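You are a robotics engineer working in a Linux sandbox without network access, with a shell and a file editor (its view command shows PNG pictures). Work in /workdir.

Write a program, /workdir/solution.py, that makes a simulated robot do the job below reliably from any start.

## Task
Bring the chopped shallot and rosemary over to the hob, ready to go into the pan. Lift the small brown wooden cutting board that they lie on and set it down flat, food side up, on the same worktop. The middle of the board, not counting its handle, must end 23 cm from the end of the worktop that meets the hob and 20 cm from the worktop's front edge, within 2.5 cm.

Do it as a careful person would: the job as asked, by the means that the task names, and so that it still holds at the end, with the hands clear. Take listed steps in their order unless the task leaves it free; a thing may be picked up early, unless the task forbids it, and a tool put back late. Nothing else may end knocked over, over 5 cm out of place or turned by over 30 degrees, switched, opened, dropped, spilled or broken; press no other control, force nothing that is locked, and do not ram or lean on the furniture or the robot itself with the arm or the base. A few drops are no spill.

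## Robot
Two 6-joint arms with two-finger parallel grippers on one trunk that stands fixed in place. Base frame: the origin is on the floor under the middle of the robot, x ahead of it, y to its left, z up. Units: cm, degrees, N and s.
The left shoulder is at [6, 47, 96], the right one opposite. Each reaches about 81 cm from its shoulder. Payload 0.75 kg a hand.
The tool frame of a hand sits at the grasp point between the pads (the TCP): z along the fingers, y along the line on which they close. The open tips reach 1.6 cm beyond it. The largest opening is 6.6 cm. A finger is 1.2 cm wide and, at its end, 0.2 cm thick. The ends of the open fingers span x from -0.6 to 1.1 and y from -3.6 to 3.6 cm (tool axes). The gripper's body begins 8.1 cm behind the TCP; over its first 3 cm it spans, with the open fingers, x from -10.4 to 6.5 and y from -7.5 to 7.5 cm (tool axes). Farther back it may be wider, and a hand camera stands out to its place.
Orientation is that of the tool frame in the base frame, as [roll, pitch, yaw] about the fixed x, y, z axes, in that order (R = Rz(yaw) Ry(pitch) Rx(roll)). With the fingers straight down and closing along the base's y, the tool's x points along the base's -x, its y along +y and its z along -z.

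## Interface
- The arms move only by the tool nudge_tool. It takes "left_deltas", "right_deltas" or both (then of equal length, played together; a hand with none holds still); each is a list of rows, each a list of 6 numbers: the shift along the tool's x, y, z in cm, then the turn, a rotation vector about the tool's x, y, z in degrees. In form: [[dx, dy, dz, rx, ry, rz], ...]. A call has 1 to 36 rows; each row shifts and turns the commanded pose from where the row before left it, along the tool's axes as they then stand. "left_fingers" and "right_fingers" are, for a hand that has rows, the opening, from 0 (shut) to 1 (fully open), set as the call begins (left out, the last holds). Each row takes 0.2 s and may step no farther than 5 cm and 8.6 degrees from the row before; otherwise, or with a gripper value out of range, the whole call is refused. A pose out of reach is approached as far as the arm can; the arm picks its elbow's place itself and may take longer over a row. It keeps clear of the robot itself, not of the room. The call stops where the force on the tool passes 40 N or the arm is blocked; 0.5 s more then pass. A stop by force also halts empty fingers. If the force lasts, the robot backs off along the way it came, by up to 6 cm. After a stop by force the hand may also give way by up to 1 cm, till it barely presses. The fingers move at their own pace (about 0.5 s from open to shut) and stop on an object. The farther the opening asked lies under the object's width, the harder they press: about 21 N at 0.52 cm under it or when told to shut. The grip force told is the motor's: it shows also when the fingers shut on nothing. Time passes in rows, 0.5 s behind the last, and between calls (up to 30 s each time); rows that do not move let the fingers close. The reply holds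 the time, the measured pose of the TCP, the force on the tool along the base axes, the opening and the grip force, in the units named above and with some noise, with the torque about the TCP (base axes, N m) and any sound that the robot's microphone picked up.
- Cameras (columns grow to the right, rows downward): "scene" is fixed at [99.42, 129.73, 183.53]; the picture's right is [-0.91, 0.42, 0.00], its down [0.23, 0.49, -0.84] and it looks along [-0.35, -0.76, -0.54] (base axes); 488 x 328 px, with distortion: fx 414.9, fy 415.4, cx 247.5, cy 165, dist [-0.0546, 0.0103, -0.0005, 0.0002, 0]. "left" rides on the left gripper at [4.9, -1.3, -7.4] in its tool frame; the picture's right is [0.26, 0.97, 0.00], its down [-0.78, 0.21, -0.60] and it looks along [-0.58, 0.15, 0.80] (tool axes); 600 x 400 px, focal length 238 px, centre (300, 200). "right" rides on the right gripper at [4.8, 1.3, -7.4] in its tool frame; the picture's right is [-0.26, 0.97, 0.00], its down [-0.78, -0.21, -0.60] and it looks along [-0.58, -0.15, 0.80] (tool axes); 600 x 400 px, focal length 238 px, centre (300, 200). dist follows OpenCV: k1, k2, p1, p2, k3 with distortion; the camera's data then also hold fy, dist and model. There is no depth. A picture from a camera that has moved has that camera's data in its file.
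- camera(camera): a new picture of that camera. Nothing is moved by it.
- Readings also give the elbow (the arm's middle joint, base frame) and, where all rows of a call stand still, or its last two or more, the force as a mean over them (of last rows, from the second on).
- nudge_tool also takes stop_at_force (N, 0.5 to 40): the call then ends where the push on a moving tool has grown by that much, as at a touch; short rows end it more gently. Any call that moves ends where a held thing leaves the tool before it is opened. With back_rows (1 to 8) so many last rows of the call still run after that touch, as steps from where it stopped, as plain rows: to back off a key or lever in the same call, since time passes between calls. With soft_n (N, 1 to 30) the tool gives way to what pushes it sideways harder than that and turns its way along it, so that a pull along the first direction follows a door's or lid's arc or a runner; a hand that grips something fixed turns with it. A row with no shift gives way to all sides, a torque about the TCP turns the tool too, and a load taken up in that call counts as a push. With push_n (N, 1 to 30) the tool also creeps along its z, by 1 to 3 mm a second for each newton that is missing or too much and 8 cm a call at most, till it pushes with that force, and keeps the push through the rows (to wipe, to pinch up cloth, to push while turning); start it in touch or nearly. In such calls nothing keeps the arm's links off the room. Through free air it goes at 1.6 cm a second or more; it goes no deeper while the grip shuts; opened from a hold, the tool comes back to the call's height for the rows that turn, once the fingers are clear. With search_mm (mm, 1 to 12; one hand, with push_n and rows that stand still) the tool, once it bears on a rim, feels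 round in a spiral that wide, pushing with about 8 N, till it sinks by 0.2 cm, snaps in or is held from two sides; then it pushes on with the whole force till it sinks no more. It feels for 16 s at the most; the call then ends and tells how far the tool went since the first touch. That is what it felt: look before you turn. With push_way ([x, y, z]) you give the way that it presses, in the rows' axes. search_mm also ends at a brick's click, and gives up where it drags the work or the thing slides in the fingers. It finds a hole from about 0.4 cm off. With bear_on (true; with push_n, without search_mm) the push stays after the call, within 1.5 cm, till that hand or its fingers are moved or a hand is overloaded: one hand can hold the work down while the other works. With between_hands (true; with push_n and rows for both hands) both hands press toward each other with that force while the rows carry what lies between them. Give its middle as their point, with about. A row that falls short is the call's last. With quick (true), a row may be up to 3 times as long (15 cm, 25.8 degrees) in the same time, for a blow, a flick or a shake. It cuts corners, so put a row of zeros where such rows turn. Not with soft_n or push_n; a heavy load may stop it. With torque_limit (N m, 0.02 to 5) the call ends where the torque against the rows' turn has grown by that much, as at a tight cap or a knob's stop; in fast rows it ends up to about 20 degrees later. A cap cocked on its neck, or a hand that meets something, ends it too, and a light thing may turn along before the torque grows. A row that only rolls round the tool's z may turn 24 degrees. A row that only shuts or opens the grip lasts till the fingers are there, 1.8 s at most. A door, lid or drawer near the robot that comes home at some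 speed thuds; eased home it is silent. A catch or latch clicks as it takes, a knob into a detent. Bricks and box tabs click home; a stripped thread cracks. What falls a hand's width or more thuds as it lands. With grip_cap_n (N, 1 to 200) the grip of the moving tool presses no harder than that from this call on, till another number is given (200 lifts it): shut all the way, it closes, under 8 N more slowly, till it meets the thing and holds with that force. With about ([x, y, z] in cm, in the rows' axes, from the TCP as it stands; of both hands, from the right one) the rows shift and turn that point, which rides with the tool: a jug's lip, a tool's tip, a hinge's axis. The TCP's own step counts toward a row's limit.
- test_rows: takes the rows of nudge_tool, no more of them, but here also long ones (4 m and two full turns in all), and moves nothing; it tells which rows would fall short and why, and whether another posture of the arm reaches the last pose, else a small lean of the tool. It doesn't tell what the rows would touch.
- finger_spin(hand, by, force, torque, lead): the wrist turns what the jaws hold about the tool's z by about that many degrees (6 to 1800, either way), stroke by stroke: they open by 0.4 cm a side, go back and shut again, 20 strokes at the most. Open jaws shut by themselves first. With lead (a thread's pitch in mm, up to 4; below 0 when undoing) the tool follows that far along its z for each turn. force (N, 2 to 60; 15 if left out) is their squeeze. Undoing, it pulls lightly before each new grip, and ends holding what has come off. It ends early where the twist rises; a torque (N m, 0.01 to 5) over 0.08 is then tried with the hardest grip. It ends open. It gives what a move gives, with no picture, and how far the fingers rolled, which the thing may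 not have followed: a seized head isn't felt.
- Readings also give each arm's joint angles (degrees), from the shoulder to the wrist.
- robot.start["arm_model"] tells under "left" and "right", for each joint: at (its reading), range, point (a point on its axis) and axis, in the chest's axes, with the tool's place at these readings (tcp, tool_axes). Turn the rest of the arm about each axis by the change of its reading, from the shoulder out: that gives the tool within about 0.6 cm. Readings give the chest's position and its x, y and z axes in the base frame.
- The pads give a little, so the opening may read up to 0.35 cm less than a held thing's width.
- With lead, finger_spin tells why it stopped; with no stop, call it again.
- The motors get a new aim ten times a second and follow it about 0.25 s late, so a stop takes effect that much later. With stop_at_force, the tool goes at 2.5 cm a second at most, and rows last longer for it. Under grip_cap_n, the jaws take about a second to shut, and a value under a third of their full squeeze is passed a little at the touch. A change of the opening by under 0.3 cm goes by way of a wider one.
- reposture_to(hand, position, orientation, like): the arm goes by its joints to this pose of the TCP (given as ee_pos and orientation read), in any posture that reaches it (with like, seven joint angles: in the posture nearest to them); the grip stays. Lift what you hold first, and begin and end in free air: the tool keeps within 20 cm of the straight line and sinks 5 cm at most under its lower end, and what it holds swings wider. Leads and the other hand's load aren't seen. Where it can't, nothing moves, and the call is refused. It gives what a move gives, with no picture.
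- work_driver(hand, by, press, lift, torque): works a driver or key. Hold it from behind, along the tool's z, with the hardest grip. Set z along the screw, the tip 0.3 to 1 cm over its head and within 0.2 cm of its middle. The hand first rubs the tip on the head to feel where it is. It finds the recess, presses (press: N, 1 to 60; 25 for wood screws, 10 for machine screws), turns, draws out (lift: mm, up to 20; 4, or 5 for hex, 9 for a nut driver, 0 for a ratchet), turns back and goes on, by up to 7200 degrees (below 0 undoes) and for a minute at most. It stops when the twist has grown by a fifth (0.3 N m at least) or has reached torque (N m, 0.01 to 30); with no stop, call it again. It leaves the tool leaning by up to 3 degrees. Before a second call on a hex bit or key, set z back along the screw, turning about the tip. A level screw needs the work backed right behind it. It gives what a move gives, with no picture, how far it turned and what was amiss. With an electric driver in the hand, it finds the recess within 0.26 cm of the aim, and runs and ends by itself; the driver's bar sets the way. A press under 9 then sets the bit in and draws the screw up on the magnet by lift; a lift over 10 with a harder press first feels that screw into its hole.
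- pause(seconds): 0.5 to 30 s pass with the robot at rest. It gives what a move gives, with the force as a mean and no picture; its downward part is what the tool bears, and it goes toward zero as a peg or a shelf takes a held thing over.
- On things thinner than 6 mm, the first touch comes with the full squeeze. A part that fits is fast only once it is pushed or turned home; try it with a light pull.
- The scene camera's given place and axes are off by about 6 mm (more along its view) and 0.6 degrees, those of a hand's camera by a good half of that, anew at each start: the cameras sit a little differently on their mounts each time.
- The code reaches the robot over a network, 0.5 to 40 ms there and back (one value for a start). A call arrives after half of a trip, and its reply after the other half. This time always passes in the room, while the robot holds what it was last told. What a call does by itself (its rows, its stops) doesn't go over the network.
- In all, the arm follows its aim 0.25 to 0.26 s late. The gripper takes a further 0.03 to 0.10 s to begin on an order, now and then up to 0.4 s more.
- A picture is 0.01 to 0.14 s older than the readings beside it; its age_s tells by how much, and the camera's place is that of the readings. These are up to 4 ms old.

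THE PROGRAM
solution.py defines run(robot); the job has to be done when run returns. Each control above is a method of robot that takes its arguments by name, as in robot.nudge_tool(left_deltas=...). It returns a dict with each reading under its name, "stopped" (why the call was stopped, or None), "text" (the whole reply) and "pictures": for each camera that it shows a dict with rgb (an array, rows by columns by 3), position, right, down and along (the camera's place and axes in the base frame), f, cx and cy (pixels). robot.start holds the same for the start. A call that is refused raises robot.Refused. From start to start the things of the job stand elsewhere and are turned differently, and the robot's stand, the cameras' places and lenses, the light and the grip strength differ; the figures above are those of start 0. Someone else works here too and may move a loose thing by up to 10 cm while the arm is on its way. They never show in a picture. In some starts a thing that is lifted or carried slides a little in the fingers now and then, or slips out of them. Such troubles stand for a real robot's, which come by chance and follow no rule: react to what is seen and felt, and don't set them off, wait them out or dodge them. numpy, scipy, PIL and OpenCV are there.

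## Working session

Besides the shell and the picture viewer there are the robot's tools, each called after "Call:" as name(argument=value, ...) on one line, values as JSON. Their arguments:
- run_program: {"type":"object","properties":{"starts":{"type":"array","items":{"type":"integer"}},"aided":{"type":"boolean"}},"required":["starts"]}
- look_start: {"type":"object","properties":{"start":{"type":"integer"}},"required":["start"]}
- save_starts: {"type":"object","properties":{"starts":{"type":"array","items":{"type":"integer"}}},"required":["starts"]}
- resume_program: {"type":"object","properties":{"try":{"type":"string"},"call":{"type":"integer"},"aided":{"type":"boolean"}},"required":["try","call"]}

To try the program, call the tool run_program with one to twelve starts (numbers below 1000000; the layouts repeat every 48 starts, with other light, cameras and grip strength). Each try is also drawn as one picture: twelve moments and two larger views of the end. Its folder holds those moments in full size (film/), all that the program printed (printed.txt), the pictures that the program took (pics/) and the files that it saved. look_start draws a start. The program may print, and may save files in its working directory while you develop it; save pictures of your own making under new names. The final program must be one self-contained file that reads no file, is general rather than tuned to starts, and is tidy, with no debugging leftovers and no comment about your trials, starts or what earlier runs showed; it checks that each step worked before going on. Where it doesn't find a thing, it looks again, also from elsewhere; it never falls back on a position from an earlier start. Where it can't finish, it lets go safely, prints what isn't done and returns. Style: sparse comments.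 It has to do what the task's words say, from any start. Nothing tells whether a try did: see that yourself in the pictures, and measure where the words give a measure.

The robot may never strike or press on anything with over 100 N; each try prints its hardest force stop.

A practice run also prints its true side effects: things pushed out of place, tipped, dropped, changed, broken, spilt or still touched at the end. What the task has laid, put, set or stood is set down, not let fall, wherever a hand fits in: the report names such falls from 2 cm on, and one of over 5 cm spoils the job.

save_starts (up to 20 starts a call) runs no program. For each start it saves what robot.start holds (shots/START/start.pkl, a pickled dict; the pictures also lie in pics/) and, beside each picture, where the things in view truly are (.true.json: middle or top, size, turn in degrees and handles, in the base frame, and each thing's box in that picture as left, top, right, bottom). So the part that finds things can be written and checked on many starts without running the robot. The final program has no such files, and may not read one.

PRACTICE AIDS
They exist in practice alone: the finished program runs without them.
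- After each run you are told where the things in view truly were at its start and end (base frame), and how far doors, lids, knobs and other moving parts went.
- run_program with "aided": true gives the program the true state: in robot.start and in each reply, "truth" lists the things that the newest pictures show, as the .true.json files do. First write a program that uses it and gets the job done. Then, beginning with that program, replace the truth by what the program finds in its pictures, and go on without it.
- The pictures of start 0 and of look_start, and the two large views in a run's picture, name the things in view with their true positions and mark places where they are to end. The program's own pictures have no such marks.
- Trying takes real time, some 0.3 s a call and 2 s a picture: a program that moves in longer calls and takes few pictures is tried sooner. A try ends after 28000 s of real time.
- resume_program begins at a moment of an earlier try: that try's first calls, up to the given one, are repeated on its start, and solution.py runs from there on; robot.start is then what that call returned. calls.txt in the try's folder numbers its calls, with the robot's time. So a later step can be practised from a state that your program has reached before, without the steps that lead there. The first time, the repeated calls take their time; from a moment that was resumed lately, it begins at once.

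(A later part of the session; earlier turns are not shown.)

View /workdir/dev/m_scene.png

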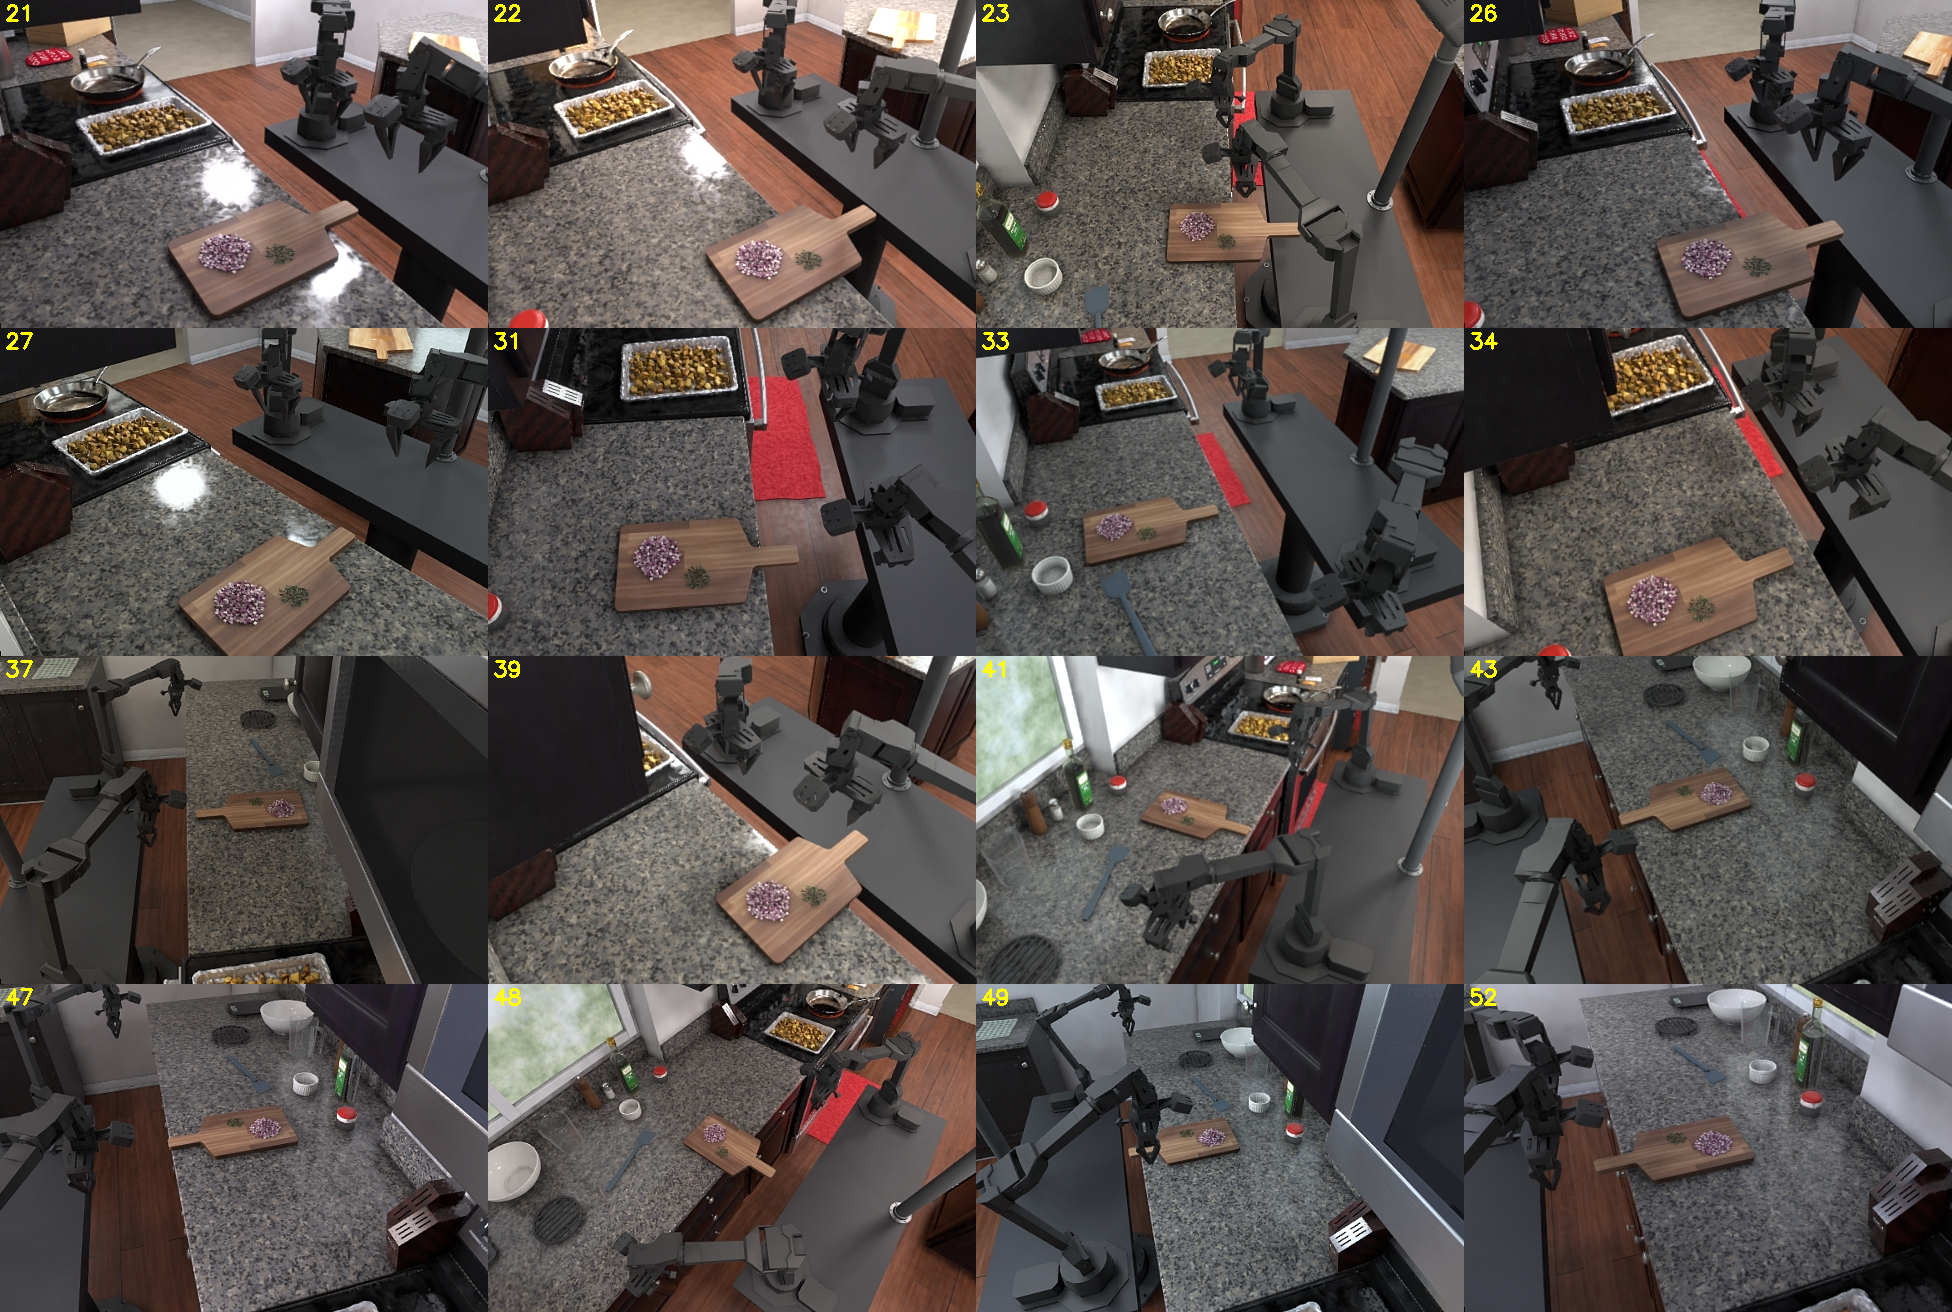

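Call:
look_start(start=23)

```text
t: 0.0
left_ee_pos: [26.68, 11.39, 108.17]
left_orientation: [179.4, -0.3, 179.9]
left_contact_force: [0.2, 0.0, 1.0]
left_torque: [0.05, 0.03, -0.02]
left_finger_gap: 6.59
left_finger_force: 0.1
left_joint angles: [59.8, 11.2, 0.0, 71.3, 0.0, 98.2, 59.7]
left_elbow: [11.79, 36.75, 124.31]
right_ee_pos: [31.78, -15.63, 108.22]
right_orientation: [-179.4, -0.4, -180.0]
right_contact_force: [0.0, -0.5, -0.9]
right_torque: [0.03, -0.06, 0.0]
right_finger_gap: 6.59
right_finger_force: 0.1
right_joint angles: [50.6, 10.0, 0.0, 72.9, 0.0, 97.8, 50.5]
right_elbow: [13.06, -38.5, 124.57]
chest position: [0.02, 0.0, 95.99]
chest axes: [[1.0, 0.0, 0.0], [0.0, 1.0, 0.0], [0.0, 0.0, 1.0]]
pictures: runs/004_start23/pics/000_scene.png, runs/004_start23/pics/000_right.png, runs/004_start23/pics/000_left.png
```

```bash
cd /workdir; cat > dev/common.py <<'E'
import pickle,json,numpy as np,cv2
def load(i):
    s=pickle.load(open(f'/workdir/shots/{i}/start.pkl','rb'))
    th={}
    for c in ['scene','left','right']:
        for t in json.load(open(f'/workdir/shots/{i}/pics/000_{c}.true.json'))['things']: th[t['name']]=t
    return s,th
def project(p,P):
    d=np.asarray(P,float)-np.asarray(p['position'])
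    z=d@np.asarray(p['along']); x=d@np.asarray(p['right'])/z; y=d@np.asarray(p['down'])/z
    if p.get('dist') is not None:
        k1,k2,p1,p2,k3=p['dist']; r=x*x+y*y; g=1+r*(k1+r*(k2+r*k3))
        x,y=x*g+2*p1*x*y+p2*(r+2*x*x),y*g+p1*(r+2*y*y)+2*p2*x*y
    uv=np.stack([p['f']*x+p['cx'],p.get('fy',p['f'])*y+p['cy']],-1)
    uv[z<=0]=-1e4
    return uv
def rect(p,z,x0,x1,y0,y1,k):
    X,Y=np.meshgrid(np.arange(x0,x1,1/k),np.arange(y1,y0,-1/k))
    uv=project(p,np.stack([X,Y,0*X+z],-1)).astype(np.float32)-0.5
    return cv2.remap(np.ascontiguousarray(p['rgb'][:,:,::-1]),uv[...,0],uv[...,1],cv2.INTER_CUBIC)
def loadpic(path):
    p=json.load(open(path.replace('.png','.json')))
    p['rgb']=cv2.imread(path)[:,:,::-1].copy()
    for k in ['position','right','down','along']: p[k]=np.array(p[k])
    return p
def grid(ims,cols):
    ims=list(ims)
    while len(ims)%cols: ims.append(0*ims[0])
    return np.vstack([np.hstack(ims[i:i+cols]) for i in range(0,len(ims),cols)])
E
cat > dev/r1.py <<'E'
from common import *
ims=[]
for i in [31,34,3,27]:
    s,th=load(i); c=th['small cutting board']['centre']
    im=rect(s['pictures']['scene'],93.1,c[0]-24,c[0]+24,c[1]-14,c[1]+14,16)[:448,:768].copy()
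    for x in range(-20,21,5): cv2.line(im,(384+16*x,0),(384+16*x,12),(0,255,0))
    cv2.rectangle(im,(384-312,224-160),(384+312,224+160),(0,255,0))
    ims.append(im)
cv2.imwrite('/workdir/dev/o.png',grid(ims,2))
print({load(i)[0]['pictures']['scene'].get('model') for i in range(60)},{load(i)[0]['pictures']['scene']['rgb'].shape for i in range(60)})
for i in range(0,60,6): print(load(i)[0]['pictures']['scene'].get('dist'),load(i)[0]['pictures']['right']['f'],load(i)[0]['pictures']['right'].get('dist'),load(i)[0]['chest position'])
print({round(load(i)[0]['chest position'][2]) for i in range(60)})
E
cd dev; python3 r1.py
```

```text
{'radial'} {(328, 488, 3)}
[-0.0546  0.0103 -0.0005  0.0002  0.    ] 237.7 None [0.01, -0.0, 96.0]
[-0.0546  0.0103 -0.0005  0.0002  0.    ] 237.7 None [0.01, 0.0, 96.02]
[-0.0546  0.0103 -0.0005  0.0002  0.    ] 237.7 None [-0.01, 0.0, 96.0]
[-0.0546  0.0103 -0.0005  0.0002  0.    ] 237.7 None [0.0, -0.01, 96.0]
[-0.0546  0.0103 -0.0005  0.0002  0.    ] 237.7 None [0.01, 0.0, 96.01]
[-0.0546  0.0103 -0.0005  0.0002  0.    ] 237.7 None [0.01, -0.0, 96.01]
[-0.0546  0.0103 -0.0005  0.0002  0.    ] 237.7 None [0.0, -0.01, 95.99]
[-0.0546  0.0103 -0.0005  0.0002  0.    ] 237.7 None [0.02, -0.03, 96.0]
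[-0.0546  0.0103 -0.0005  0.0002  0.    ] 237.7 None [0.0, 0.0, 96.0]
[-0.0546  0.0103 -0.0005  0.0002  0.    ] 237.7 None [0.01, 0.0, 96.0]
{96}
```

View /workdir/dev/o.png

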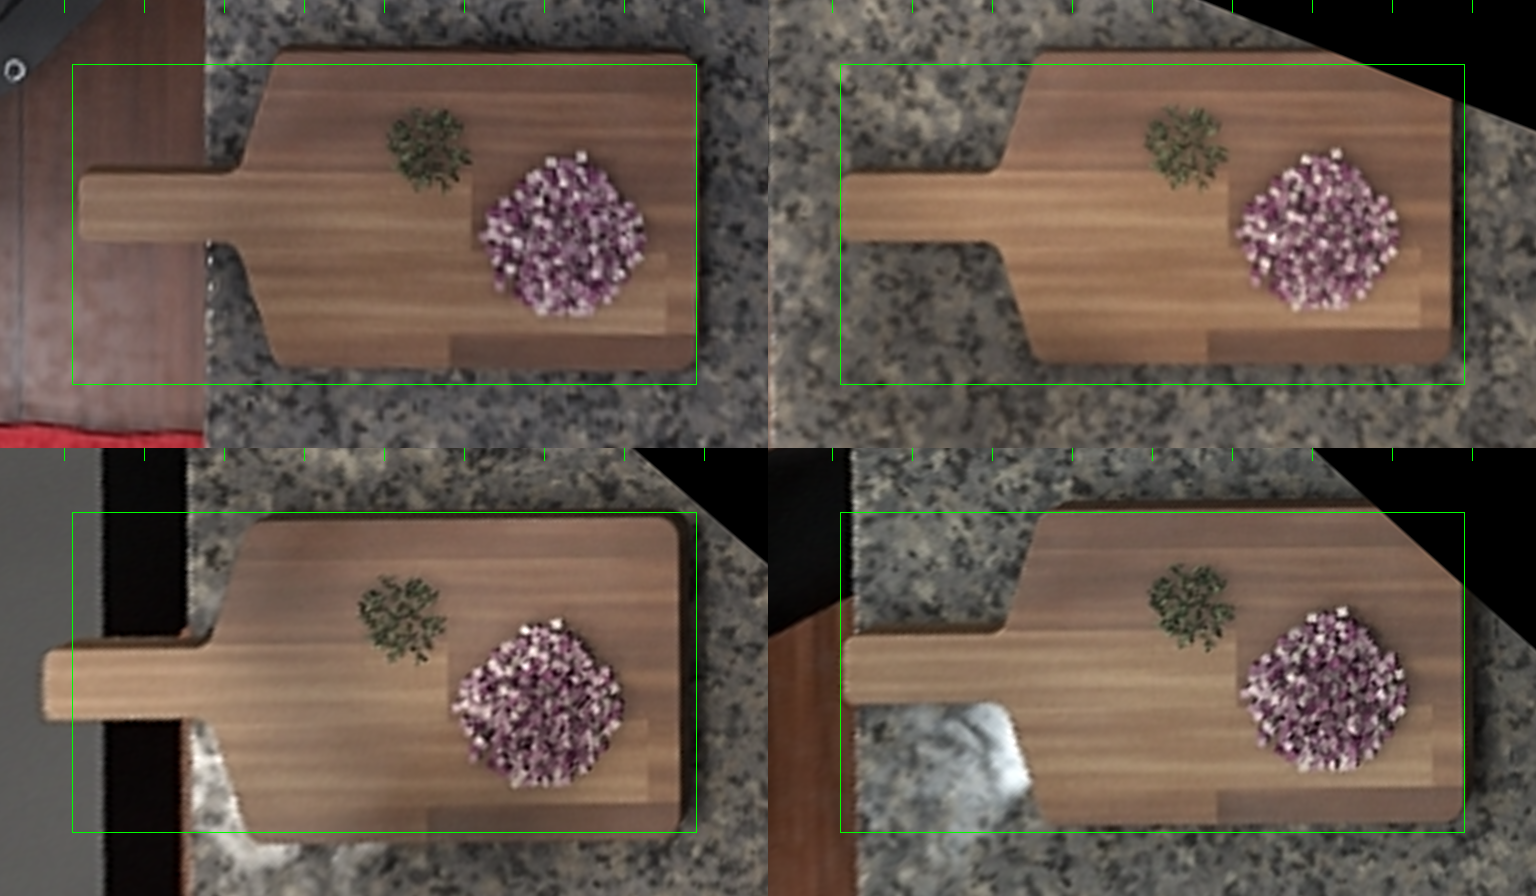

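```bash
cd /workdir; cat > dev/lib.py <<'E'
import numpy as np, cv2
from scipy.spatial.transform import Rotation as Rot
np.set_printoptions(precision=2,suppress=True,linewidth=200)
def frame(z,y):
    z=np.array(z,float);z/=np.linalg.norm(z);y=np.array(y,float);y-=z*(y@z);y/=np.linalg.norm(y)
    return np.column_stack([np.cross(y,z),y,z])
def Rz(a): return Rot.from_euler('z',a,degrees=True).as_matrix()
def Ry(a): return Rot.from_euler('y',a,degrees=True).as_matrix()
def Rx(a): return Rot.from_euler('x',a,degrees=True).as_matrix()
class Arm:
    def __init__(s,robot,side):
        s.robot=robot;s.side=side;s.r=robot.start;s.p,s.R=s.meas()
    def meas(s):
        return np.array(s.r[s.side+'_ee_pos']),Rot.from_euler('xyz',s.r[s.side+'_orientation'],degrees=True).as_matrix()
    def show(s,tag=''):
        p,R=s.meas();k=s.side+'_'
        print(tag,s.side,'t',s.r['t'],'p',p,'err',p-s.p,Rot.from_matrix(R@s.R.T).as_rotvec(degrees=True),'F',s.r[k+'contact_force'],'T',s.r[k+'torque'],'gap',s.r[k+'finger_gap'],s.r[k+'finger_force'],'q',s.r[k+'joint angles'],s.r['stopped'] or '')
    def go(s,p=None,R=None,step=3,ang=6,f=None,hold=0,tag='',**kw):
        p=s.p if p is None else np.array(p,float);R=s.R if R is None else R
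        rv=Rot.from_matrix(s.R.T@R).as_rotvec(degrees=True)
        n=max(1,int(np.ceil(max(np.linalg.norm(p-s.p)/step,np.linalg.norm(rv)/ang))))
        rows=[]
        for i in range(n):
            Ri=s.R@Rot.from_rotvec(rv*i/n,degrees=True).as_matrix()
            rows.append([float(v) for v in (*(Ri.T@(p-s.p)/n),*(rv/n))])
        rows+=[[0.]*6]*hold
        if f is not None: kw[s.side+'_fingers']=f
        for i in range(0,len(rows),36):
            s.r=s.robot.nudge_tool(**{s.side+'_deltas':rows[i:i+36]},**kw)
            if s.r['stopped']: break
        s.p,s.R=p,R
        s.show(tag)
        if s.r['stopped']: s.p,s.R=s.meas()
        return s.r
    def repost(s,p,R,**kw):
        s.r=s.robot.reposture_to(hand=s.side,position=[float(v) for v in p],orientation=[float(v) for v in Rot.from_matrix(R).as_euler('xyz',degrees=True)],**kw)
        s.p,s.R=np.array(p,float),R; s.show('repost'); return s.r
def board(r):
    for t in r.get('truth',[]) if isinstance(r.get('truth'),list) else r['truth']['things']:
        if t['name']=='small cutting board': return t
def tb(robot,cam='scene',tag=''):
    r=robot.camera(camera=cam); b=board(r); print('   board',tag,b and {k:b[k] for k in b if k not in('name','box','size')}); return b
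E
cat > dev/e1.py <<'E'
def run(robot):
    print(robot.start['truth'])
    L=Arm(robot,'left');A=Arm(robot,'right')
    r=A.go(hold=2); print(r['text'],r.keys(), r['pictures'].keys())
    A.go(hold=2)
    c=np.array(board(robot.start)['centre'])
    # right hand as a side camera, left hand pinches from the end
    A.go([30,0,106],frame([0,1,-0.5],[-1,0,0]))
    tb(robot,'right')
    L.go([28,35,110])
    R=frame([1,0,-0.8],[0,1,0])
    L.go([c[0]-12,c[1],100],R)
    tb(robot,'right');tb(robot,'left');tb(robot)
    L.go([c[0]-12,c[1],92.6],R,step=1)
    tb(robot,'right');tb(robot,'left')
    L.go(f=0,hold=4)
    tb(robot,'left')
    for z in (94,96,98,100):
        L.go([c[0]-12,c[1],z],R,step=0.5)
        tb(robot,'right')
    tb(robot);tb(robot,'left')
E
cat dev/lib.py dev/e1.py > solution.py
```

```text
(no output)
```

Call:
run_program(starts=[0], aided=true)

```text
start 0: the program ran to its end; ended at 21 s after 24 calls; force stops 0; side effects: prep board is still touched; prep board doesn't lie flat; picture: runs/005_start0/film.png
truly, at the start (base frame, cm): small cutting board middle [47.3, 19.8, 92.2], turned 0.0 degrees; stove-side worktop top [66.0, -23.0, 91.4], turned -90.0 degrees
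truly, at the end (base frame, cm): small cutting board middle [46.9, 20.4, 95.8], turned 1.0 degrees; stove-side worktop top [66.0, -23.0, 91.4], turned -90.0 degrees; baking top drawer middle [67.1, 39.0, 77.4], slid to 0.0 (shut 0.0, open 42.0)
truly, parts that move: baking top drawer slides from 0 (shut) to 420 (open) mm: 0 at the start, 0 to 0 on the way, 0 at the end
 [ 1.   -0.4   0.08] F [-7.4, 4.7, -8.3] T [0.03, -0.29, 0.02] gap 6.61 0.1 q [27.8, -19.9, 0.0, 103.4, 0.8, 97.4, 28.0] 
 left t 11.8 p [35.39 20.1  99.9 ] err [ 0.09  0.3  -0.1 ] [0.88 0.04 0.49] F [0.4, -1.4, 6.6] T [0.22, 0.06, 0.34] gap 6.61 0.2 q [63.2, -3.8, 0.0, 121.5, -60.6, 53.9, 97.6] 
   board  {'centre': [47.3, 19.8, 92.2], 'yaw': 0.0, 'tilt': 0, 'foot_top_z': [91.4, 93.1]}
   board  {'centre': [47.3, 19.8, 92.2], 'yaw': 0.0, 'tilt': 0, 'foot_top_z': [91.4, 93.1]}
   board  {'centre': [47.3, 19.8, 92.2], 'yaw': 0.0, 'tilt': 0, 'foot_top_z': [91.4, 93.1]}
 left t 14.0 p [35.38 19.97 92.53] err [ 0.08  0.17 -0.07] [ 0.99 -0.37  0.05] F [-1.2, -2.4, 5.7] T [0.18, -0.07, 0.34] gap 6.61 0.1 q [63.3, 5.0, 0.0, 127.9, -72.7, 47.6, 115.8] 
   board  {'centre': [47.3, 19.8, 92.2], 'yaw': 0.0, 'tilt': 0, 'foot_top_z': [91.4, 93.1]}
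   board  {'centre': [47.3, 19.8, 92.2], 'yaw': 0.0, 'tilt': 0, 'foot_top_z': [91.4, 93.1]}
 left t 15.7 p [35.39 19.94 92.48] err [ 0.09  0.14 -0.12] [ 0.86 -0.77 -0.2 ] F [0.4, -2.4, 7.3] T [0.06, 0.13, 0.07] gap 4.42 20.8 q [63.4, 5.2, 0.0, 128.2, -73.7, 47.6, 116.8] 
   board  {'centre': [47.3, 20.0, 92.2], 'yaw': -1.0, 'tilt': 0, 'foot_top_z': [91.4, 93.1]}
 left t 16.9 p [35.23 20.09 92.53] err [-0.07  0.29 -1.47] [1.51 0.22 0.17] F [3.6, -0.9, -10.6] T [-0.79, 0.09, -0.61] gap 4.41 20.8 q [63.4, 4.8, 0.0, 127.8, -71.4, 48.0, 114.5] 
   board  {'centre': [47.1, 20.2, 92.2], 'yaw': -1.0, 'tilt': 0, 'foot_top_z': [91.4, 93.1]}
 left t 18.2 p [35.12 20.08 93.94] err [-0.18  0.28 -2.06] [ 2.54  0.77 -0.09] F [1.8, 0.2, -14.4] T [-0.59, 0.22, -0.68] gap 4.41 21.2 q [63.4, 2.9, 0.0, 126.5, -67.7, 49.3, 108.7] 
   board  {'centre': [47.0, 20.3, 93.2], 'yaw': 0.0, 'tilt': 2, 'foot_top_z': [91.4, 95.0]}
 left t 19.5 p [35.12 19.98 96.01] err [-0.18  0.18 -1.99] [ 2.48  0.77 -0.07] F [2.7, -0.5, -13.3] T [-0.58, 0.15, -0.67] gap 4.41 21.0 q [63.6, 0.4, 0.0, 124.7, -64.5, 51.1, 103.9] 
   board  {'centre': [46.9, 20.4, 94.5], 'yaw': 0.0, 'tilt': 6, 'foot_top_z': [91.4, 97.6]}
 left t 20.9 p [35.16 19.85 97.99] err [-0.14  0.05 -2.01] [2.42 0.78 0.05] F [3.5, -0.5, -13.4] T [-0.64, 0.15, -0.68] gap 4.41 20.7 q [63.6, -1.5, 0.0, 122.5, -61.6, 53.0, 99.3] 
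   board  {'centre': [46.9, 20.4, 95.8], 'yaw': 1.0, 'tilt': 10, 'foot_top_z': [91.4, 100.1]}
   board  {'centre': [46.9, 20.4, 95.8], 'yaw': 1.0, 'tilt': 10, 'foot_top_z': [91.4, 100.1]}
   board  {'centre': [46.9, 20.4, 95.8], 'yaw': 1.0, 'tilt': 10, 'foot_top_z': [91.4, 100.1]}
```

```bash
cd /workdir; head -32 runs/005_start0/printed.txt | cut -c1-600; ls runs/005_start0 runs/005_start0/pics runs/005_start0/film | tr '\n' ' '; cat runs/005_start0/calls.txt | cut -c1-150 | head -8
```

```text
[{'name': 'small cutting board', 'centre': [47.3, 19.8, 92.2], 'size': [39.0, 20.0, 1.7], 'yaw': 0.0, 'tilt': 0, 'foot_top_z': [91.4, 93.1]}, {'name': 'stove-side worktop', 'top': [66.0, -23.0, 91.4], 'size': [40.0, 39.0], 'yaw': -90.0}]
 right t 1.1 p [ 27.24 -10.   108.19] err [0.01 0.   0.01] [0. 0. 0.] F [-2.7, -3.8, -3.4] T [0.3, -0.23, 0.0] gap 6.58 0.2 q [60.1, 14.4, 0.0, 66.7, 0.0, 99.6, 60.0] 
t: 1.1
left_ee_pos: [33.19, 71.29, 106.91]
left_orientation: [-178.7, -1.5, -179.9]
left_contact_force: [1.6, 0.8, 1.0]
left_mean force: [1.11, 0.96, 1.39]
left_torque: [-0.1, 0.13, 0.03]
left_finger_gap: 6.61
left_finger_force: 0.1
left_joint angles: [-41.7, 2.3, 0.0, 85.4, -0.1, 94.3, -41.6]
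left_elbow: [11.64, 51.67, 125.9]
right_ee_pos: [27.24, -10.0, 108.19]
right_orientation: [-179.4, -0.3, -179.9]
right_contact_force: [-2.7, -3.8, -3.4]
right_mean force: [-2.46, -3.39, -3.13]
right_torque: [0.3, -0.23, 0.0]
right_finger_gap: 6.58
right_finger_force: 0.2
right_joint angles: [60.1, 14.4, 0.0, 66.7, 0.0, 99.6, 60.0]
right_elbow: [12.5, -35.45, 123.57]
right joints allow a turn about the tool's z of: [110.0, -230.0]
chest position: [0.01, -0.0, 96.0]
chest axes: [[1.0, 0.0, 0.0], [0.0, 1.0, 0.0], [0.0, 0.0, 1.0]] dict_keys(['stopped', 'text', 't', 'left_ee_pos', 'left_orientation', 'left_contact_force', 'left_mean force', 'left_torque', 'left_finger_gap', 'left_finger_force', 'left_joint angles', 'left_elbow', 'right_ee_pos', 'right_orientation', 'right_contact_force', 'right_mean force', 'right_torque', 'right_finger_gap', 'right_finger_force', 'right_joint angles', 'right_elbow', "right joints allow a turn about the tool's z of", 'chest position', 'chest axes', 'truth', 'pictures']) dict_keys([])
 right t 2.3 p [ 27.24 -10.   108.19] err [0.01 0.   0.01] [0. 0. 0.] F [-2.0, -4.3, -3.7] T [0.27, -0.25, -0.01] gap 6.58 0.0 q [60.1, 14.5, 0.0, 66.7, 0.0, 99.6, 60.0] 
 right t 6.4 p [ 29.91  -0.11 106.49] err [-0.09 -0.11  0.49] [ 0.47 -0.62 -0.05] F [-5.3, -4.2, 1.2] T [-0.07, -0.25, -0.29] gap 6.58 0.0 q [50.6, 6.2, 0.0, 103.1, 71.8, 36.6, -88.1] 
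   board  {'centre': [47.3, 19.8, 92.2], 'yaw': 0.0, 'tilt': 0, 'foot_top_z': [91.4, 93.1]}
 left t 9.5 p [ 27.88  35.19 109.71] err [-0.12  0.19 -0.29] [ 1.   -0.4   0.08] F [-7.4, 4.7, -8.3] T [0.03, -0.29, 0.02] gap 6.61 0.1 q [27.8, -19.9, 0.0, 103.4, 0.8, 97.4, 28.0] 
 left t 11.8 p [35.39 20.1  99.9 ] err [ 0.09  0.3  -0.1 ] [0.88 0.04 0.49] F [0.4, -1.4, 6.6] T [0.22, 0.06, 0.34] gap 6.61 0.2 q [63.2, -3.8, 0.0, 121.5, -60.6, 53.9, 97.6] 
   board  {'centre': [47.3, 19.8, 92.2], 'yaw': 0.0, 'tilt': 0, 'foot_top_z': [91.4, 93.1]}
   board  {'centre': [47.3, 19.8, 92.2], 'yaw': 0.0, 'tilt': 0, 'foot_top_z': [91.4, 93.1]}
   board  {'centre': [47.3, 19.8, 92.2], 'yaw': 0.0, 'tilt': 0, 'foot_top_z': [91.4, 93.1]}
runs/005_start0: calls.txt film film.png pics printed.txt solution.py  runs/005_start0/film: 00_0s.png 01_6s.png 02_6s.png 03_12s.png 04_12s.png 05_12s.png 06_12s.png 07_17s.png 08_17s.png 09_21s.png 10_21s.png 11_21s.png  runs/005_start0/pics: 000_left.json 000_left.png 000_right.json 000_right.png 000_scene.json 000_scene.png 005_right.json 005_right.png 009_right.json 009_right.png 010_left.json 010_left.png 011_scene.json 011_scene.png 013_right.json 013_right.png 014_left.json 014_left.png 016_left.json 016_left.png 019_right.json 019_right.png 021_right.json 021_right.png 023_right.json 023_right.png 025_right.json 025_right.png 026_scene.json 026_scene.png 027_left.json 027_left.png 1 1.1 s nudge_tool
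2 2.3 s nudge_tool
3 6.4 s nudge_tool
4 6.4 s camera
5 9.5 s nudge_tool
6 11.8 s nudge_tool
7 11.8 s camera
8 11.8 s camera
```

View /workdir/runs/005_start0/film.png

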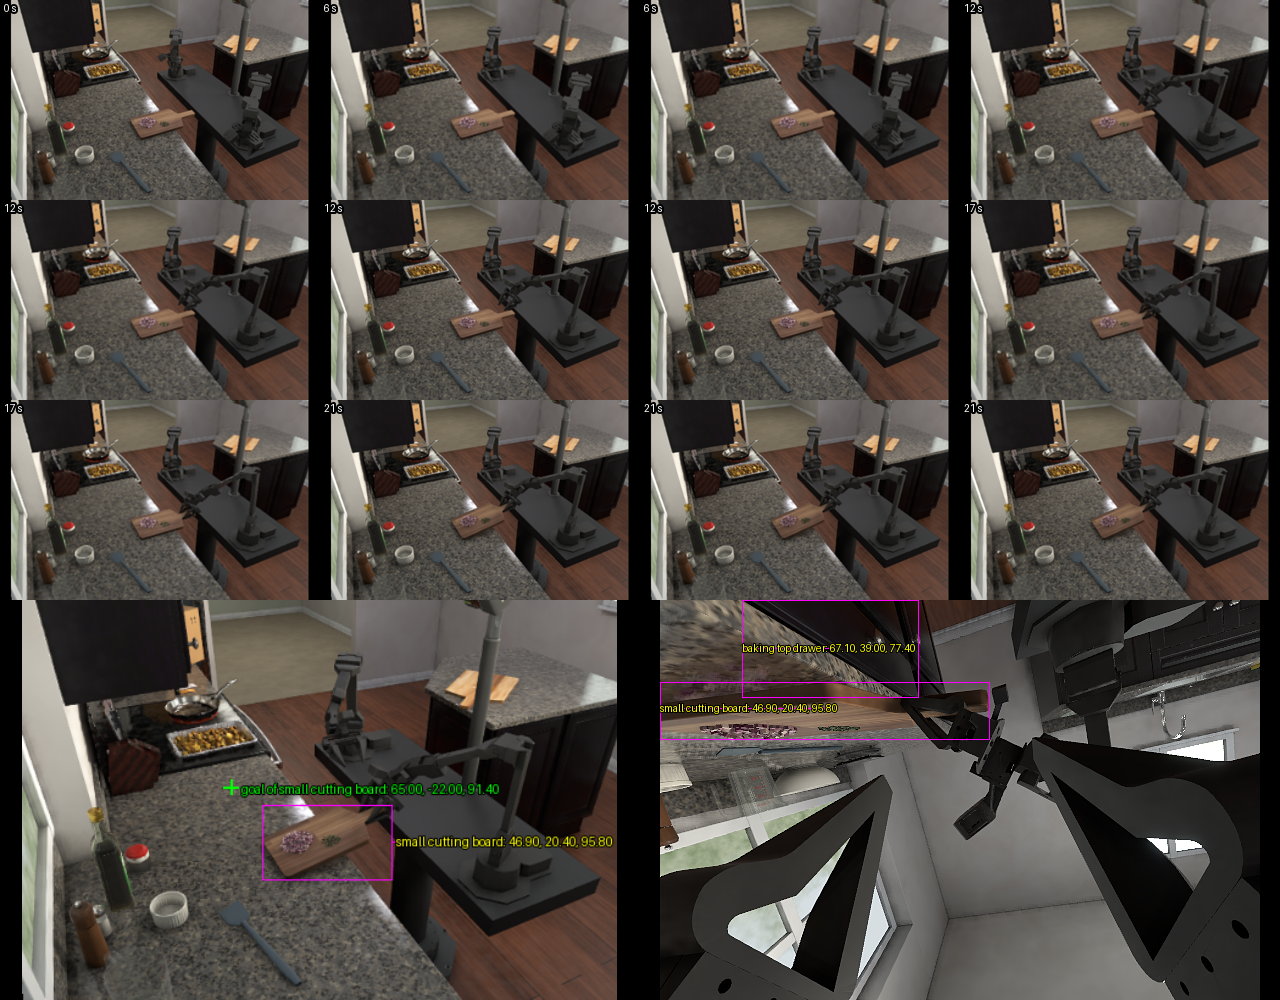

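```bash
cd /workdir/dev; python3 -c "
from common import *
d='../runs/005_start0/pics/'
ims=[cv2.resize(cv2.imread(d+n+'_right.png')[::-1,::-1][130:330,180:480],(900,600),interpolation=cv2.INTER_CUBIC) for n in ['013','025']]
ims=[(255*(i/255.)**0.6).astype('uint8') for i in ims]
ims+=[cv2.resize(cv2.imread(d+n+'_left.png'),(900,600)) for n in ['010','016']]
cv2.imwrite('o.png',grid(ims,2))"
```

```text
(no output)
```

View /workdir/dev/o.png

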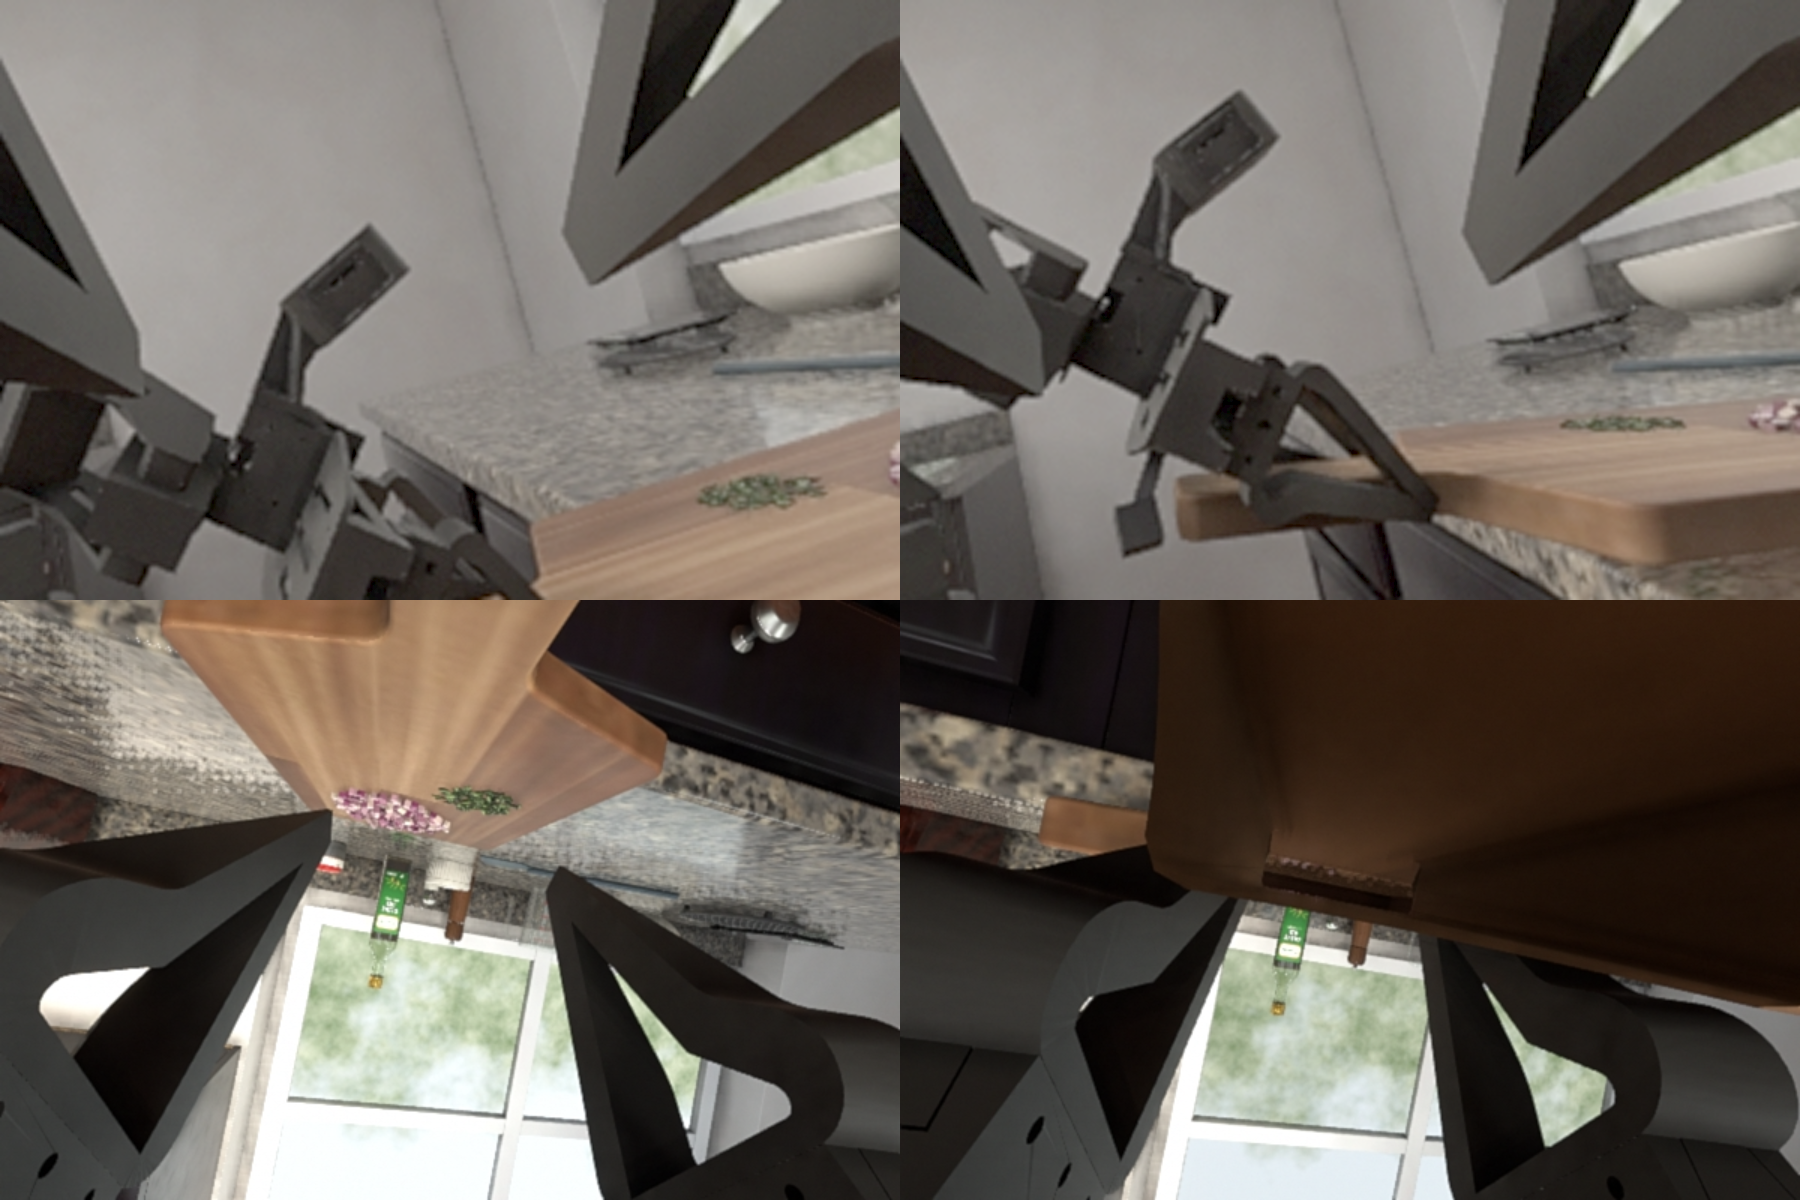

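```bash
cd /workdir; cat > dev/e2.py <<'E'
def run(robot):
    L=Arm(robot,'left');A=Arm(robot,'right')
    c=np.array(board(robot.start)['centre'])
    A.go([28,0,93],frame([0,1,-1.0],[-1,0,0]))
    L.go([28,45,110])
    R=frame([1,0,0],[0,0,1])
    L.repost([24,c[1],105],R)
    L.go([24,c[1],92.3])
    tb(robot,'right');tb(robot,'left')
    for depth in (7.5,5.5,4.2,3.2):
        c=np.array(tb(robot,'left')['centre'])
        x=c[0]-19.5+depth-1.6
        print('depth',depth)
        L.go([x,c[1],92.3],step=1)
        L.go(f=0,hold=4)
        tb(robot,'right')
        for z in (95,98,100):
            L.go([x,c[1],z],R,step=0.5)
            tb(robot,'right')
        L.go([x,c[1],92.3],step=0.5)
        L.go(f=0.8,hold=4)
E
cat dev/lib.py dev/e2.py > solution.py
```

```text
(no output)
```

Call:
run_program(starts=[0], aided=true)

```text
start 0: the program ran to its end; ended at 67 s after 54 calls; force stops 0; side effects: none; picture: runs/006_start0/film.png
truly, at the start (base frame, cm): small cutting board middle [47.3, 19.8, 92.2], turned 0.0 degrees; stove-side worktop top [66.0, -23.0, 91.4], turned -90.0 degrees
truly, at the end (base frame, cm): small cutting board middle [46.8, 20.9, 92.2], turned -1.0 degrees; stove-side worktop top [66.0, -23.0, 91.4], turned -90.0 degrees; baking top drawer middle [67.1, 39.0, 77.4], slid to 0.0 (shut 0.0, open 42.0)
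truly, parts that move: baking top drawer slides from 0 (shut) to 420 (open) mm: 0 at the start, 0 to 0 on the way, 0 at the end
 gap 1.86 21.2 q [80.7, 14.7, 0.0, 138.2, -97.1, 84.6, 61.1] 
   board  {'centre': [47.1, 20.6, 94.9], 'yaw': -1.0, 'tilt': 8, 'foot_top_z': [91.4, 98.4]}
 left t 47.3 p [30.27 20.61 98.08] err [-0.03  0.31 -1.92] [2.59 1.81 0.44] F [-0.7, 0.2, -17.4] T [-0.1, 0.68, 0.1] gap 2.1 20.9 q [80.8, 10.7, 0.0, 138.2, -96.5, 84.0, 56.5] 
   board  {'centre': [47.0, 20.8, 95.9], 'yaw': 0.0, 'tilt': 10, 'foot_top_z': [91.4, 100.4]}
 left t 51.1 p [30.23 20.62 91.78] err [-0.07  0.32 -0.52] [1.2  1.1  0.11] F [-2.5, 6.8, 5.2] T [0.11, 0.57, 0.05] gap 1.72 21.8 q [80.8, 24.5, 0.0, 138.2, -98.3, 86.3, 71.6] 
 left t 53.2 p [30.23 20.63 91.77] err [-0.07  0.33 -0.53] [1.3  1.1  0.11] F [-0.6, 1.2, 2.4] T [0.01, 0.44, -0.03] gap 5.29 0.1 q [80.8, 24.5, 0.0, 138.2, -98.2, 86.3, 71.6] 
   board  {'centre': [47.1, 20.6, 92.2], 'yaw': 0.0, 'tilt': 0, 'foot_top_z': [91.4, 93.1]}
depth 3.2
 left t 54.1 p [29.44 20.5  92.03] err [ 0.24 -0.1  -0.27] [0.8 0.4 0.2] F [3.0, -6.0, 0.6] T [0.04, 0.38, -0.21] gap 5.29 0.1 q [82.6, 24.6, 0.0, 138.2, -96.8, 87.5, 72.0] 
 left t 55.9 p [29.38 20.6  91.96] err [ 0.18  0.   -0.34] [1.  0.5 0.3] F [2.6, -4.6, -0.2] T [0.04, -0.2, -0.07] gap 1.71 21.1 q [82.7, 24.6, 0.0, 138.3, -96.5, 87.5, 72.0] 
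   board  {'centre': [47.0, 20.7, 92.5], 'yaw': 0.0, 'tilt': 1, 'foot_top_z': [91.4, 93.6]}
 left t 57.6 p [29.24 20.79 93.84] err [ 0.04  0.19 -1.16] [1.8  0.91 0.51] F [1.9, -8.4, -15.8] T [-0.11, -0.04, 0.07] gap 1.74 21.3 q [83.0, 20.0, 0.0, 139.0, -95.7, 86.9, 67.2] 
   board  {'centre': [46.9, 20.9, 93.5], 'yaw': -1.0, 'tilt': 4, 'foot_top_z': [91.4, 95.6]}
 left t 59.3 p [29.23 20.78 96.54] err [ 0.03  0.18 -1.46] [1.89 1.41 0.52] F [0.1, -8.6, -16.3] T [-0.13, 0.51, 0.12] gap 1.87 21.2 q [82.9, 13.8, 0.0, 139.0, -95.1, 85.9, 61.0] 
   board  {'centre': [46.9, 20.9, 95.0], 'yaw': -1.0, 'tilt': 8, 'foot_top_z': [91.4, 98.6]}
 left t 60.7 p [29.23 20.85 98.44] err [ 0.03  0.25 -1.56] [2.2  1.31 0.42] F [-0.4, -1.7, -16.2] T [-0.19, 0.52, 0.12] gap 2.1 21.6 q [82.9, 9.8, 0.0, 139.0, -94.9, 85.5, 56.7] 
   board  {'centre': [46.8, 21.0, 96.0], 'yaw': -1.0, 'tilt': 11, 'foot_top_z': [91.4, 100.6]}
 left t 64.4 p [29.17 20.87 91.87] err [-0.03  0.27 -0.43] [1.2  0.9  0.11] F [-0.6, 5.7, 4.3] T [0.08, 0.62, 0.0] gap 1.68 20.8 q [83.1, 24.3, 0.0, 139.0, -96.2, 87.2, 72.1] 
 left t 67.0 p [29.17 20.86 91.82] err [-0.03  0.26 -0.48] [1.5  1.   0.11] F [-0.4, 0.7, -1.8] T [-0.04, -0.19, 0.06] gap 5.29 0.0 q [83.1, 24.3, 0.0, 139.0, -96.2, 87.1, 71.9]
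```

```bash
cd /workdir; d=$(ls -d runs/* | tail -1); head -34 $d/printed.txt | sed 's/ q \[.*\]//' | cut -c1-200; ls $d/pics/*.png | xargs -n1 basename | tr '\n' ' '
```

```text
 right t 4.0 p [27.89  0.02 93.98] err [-0.11  0.02  0.98] [ 0.71 -0.77  0.22] F [0.8, 2.0, 5.7] T [-0.15, 0.24, 0.32] gap 6.58 0.2 
 left t 6.3 p [ 28.27  45.28 109.99] err [ 0.27  0.28 -0.01] [0.8  0.   0.08] F [11.1, 0.3, 4.7] T [0.08, -0.38, -0.04] gap 6.61 0.1 
repost left t 8.7 p [ 24.11  19.94 104.86] err [ 0.11  0.14 -0.14] [0.1 0.4 0.8] F [-0.2, -2.6, 6.4] T [0.05, -0.12, 0.39] gap 6.61 0.1 
 left t 10.3 p [24.06 20.05 92.25] err [ 0.06  0.25 -0.05] [0.4 0.  0.2] F [1.4, 2.9, 4.5] T [0.01, -0.4, -0.03] gap 6.61 0.0 
   board  {'centre': [47.3, 19.8, 92.2], 'yaw': 0.0, 'tilt': 0, 'foot_top_z': [91.4, 93.1]}
   board  {'centre': [47.3, 19.8, 92.2], 'yaw': 0.0, 'tilt': 0, 'foot_top_z': [91.4, 93.1]}
   board  {'centre': [47.3, 19.8, 92.2], 'yaw': 0.0, 'tilt': 0, 'foot_top_z': [91.4, 93.1]}
depth 7.5
 left t 12.8 p [33.42 20.05 92.03] err [-0.28  0.25 -0.27] [0.4 0.3 0.2] F [-4.1, 7.7, 5.6] T [-0.04, -0.36, 0.24] gap 6.61 0.1 
 left t 14.8 p [33.5  20.03 91.8 ] err [-0.2   0.23 -0.5 ] [0.9 0.5 0.2] F [-2.0, 6.6, 3.6] T [0.01, 0.12, -0.13] gap 1.73 21.4 
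   board  {'centre': [47.3, 19.8, 92.4], 'yaw': 0.0, 'tilt': 0, 'foot_top_z': [91.4, 93.4]}
 left t 16.5 p [33.59 19.92 93.47] err [-0.11  0.12 -1.53] [1.9  0.9  0.21] F [1.4, -9.6, -15.8] T [-0.14, -0.04, 0.08] gap 1.75 21.2 
   board  {'centre': [47.4, 19.8, 93.4], 'yaw': 0.0, 'tilt': 3, 'foot_top_z': [91.4, 95.4]}
 left t 18.4 p [33.66 19.94 95.98] err [-0.04  0.14 -2.02] [2.4  1.71 0.34] F [1.6, -11.7, -19.3] T [-0.02, 0.66, 0.12] gap 1.79 21.0 
   board  {'centre': [47.5, 19.9, 95.3], 'yaw': 0.0, 'tilt': 6, 'foot_top_z': [92.2, 98.5]}
 left t 19.8 p [33.66 20.15 97.78] err [-0.04  0.35 -2.22] [2.89 2.01 0.45] F [1.6, -2.1, -18.3] T [-0.06, 0.62, 0.09] gap 1.79 21.2 
   board  {'centre': [47.5, 20.2, 97.1], 'yaw': 1.0, 'tilt': 7, 'foot_top_z': [93.8, 100.4]}
 left t 23.5 p [33.59 20.14 91.68] err [-0.11  0.34 -0.62] [1.4  1.1  0.11] F [-4.5, 7.9, 4.8] T [0.03, 0.59, 0.06] gap 1.69 21.1 
 left t 26.1 p [33.59 20.14 91.68] err [-0.11  0.34 -0.62] [1.4  1.   0.11] F [-0.6, 2.3, 2.4] T [0.05, 0.41, -0.08] gap 5.28 0.0 
   board  {'centre': [47.4, 20.0, 92.2], 'yaw': 0.0, 'tilt': 0, 'foot_top_z': [91.4, 93.1]}
depth 5.5
 left t 27.0 p [32.04 19.85 91.75] err [ 0.24 -0.15 -0.55] [0.8 0.7 0.1] F [3.4, -5.7, -1.9] T [0.05, 0.37, -0.21] gap 5.28 0.1 
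 left t 28.9 p [31.94 19.9  91.77] err [ 0.14 -0.1  -0.53] [0.8 0.6 0.2] F [2.8, -4.9, 0.7] T [0.09, 0.28, -0.27] gap 1.71 21.4 
   board  {'centre': [47.4, 20.0, 92.4], 'yaw': 0.0, 'tilt': 0, 'foot_top_z': [91.4, 93.4]}
 left t 30.7 p [31.89 20.15 93.52] err [ 0.09  0.15 -1.48] [1.6  0.81 0.41] F [3.6, -9.3, -16.5] T [-0.08, -0.05, -0.04] gap 1.76 20.7 
   board  {'centre': [47.4, 20.2, 93.4], 'yaw': 0.0, 'tilt': 3, 'foot_top_z': [91.4, 95.4]}
 left t 32.4 p [31.75 20.21 96.31] err [-0.05  0.21 -1.69] [2.39 1.71 0.54] F [0.4, -8.2, -17.0] T [-0.08, 0.74, 0.07] gap 1.82 21.3 
   board  {'centre': [47.2, 20.4, 95.4], 'yaw': 0.0, 'tilt': 7, 'foot_top_z': [92.1, 98.6]}
 left t 33.7 p [31.76 20.38 98.04] err [-0.04  0.38 -1.96] [2.79 1.81 0.64] F [1.9, -2.8, -17.5] T [-0.06, 0.74, 0.09] gap 1.82 20.8 
   board  {'centre': [47.2, 20.7, 97.1], 'yaw': 0.0, 'tilt': 7, 'foot_top_z': [93.7, 100.4]}
 left t 37.5 p [31.74 20.33 91.74] err [-0.06  0.33 -0.56] [1.3  1.1  0.21] F [-2.0, 8.1, 4.9] T [0.06, 0.63, -0.05] gap 1.68 20.9 
 left t 39.7 p [31.74 20.32 91.61] err [-0.06  0.32 -0.69] [1.4  1.3  0.32] F [-0.3, 1.5, 2.2] T [0.02, 0.42, -0.09] gap 5.26 0.1 
   board  {'centre': [47.2, 20.3, 92.2], 'yaw': 0.0, 'tilt': 0, 'foot_top_z': [91.4, 93.1]}
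depth 4.2
000_left.png 000_right.png 000_scene.png 006_right.png 007_left.png 008_left.png 012_right.png 014_right.png 017_right.png 019_right.png 023_left.png 027_right.png 029_right.png 031_right.png 033_right.png 037_left.png 041_right.png 043_right.png 045_right.png 047_right.png 051_left.png 054_right.png 057_right.png 059_right.png 061_right.png 
```

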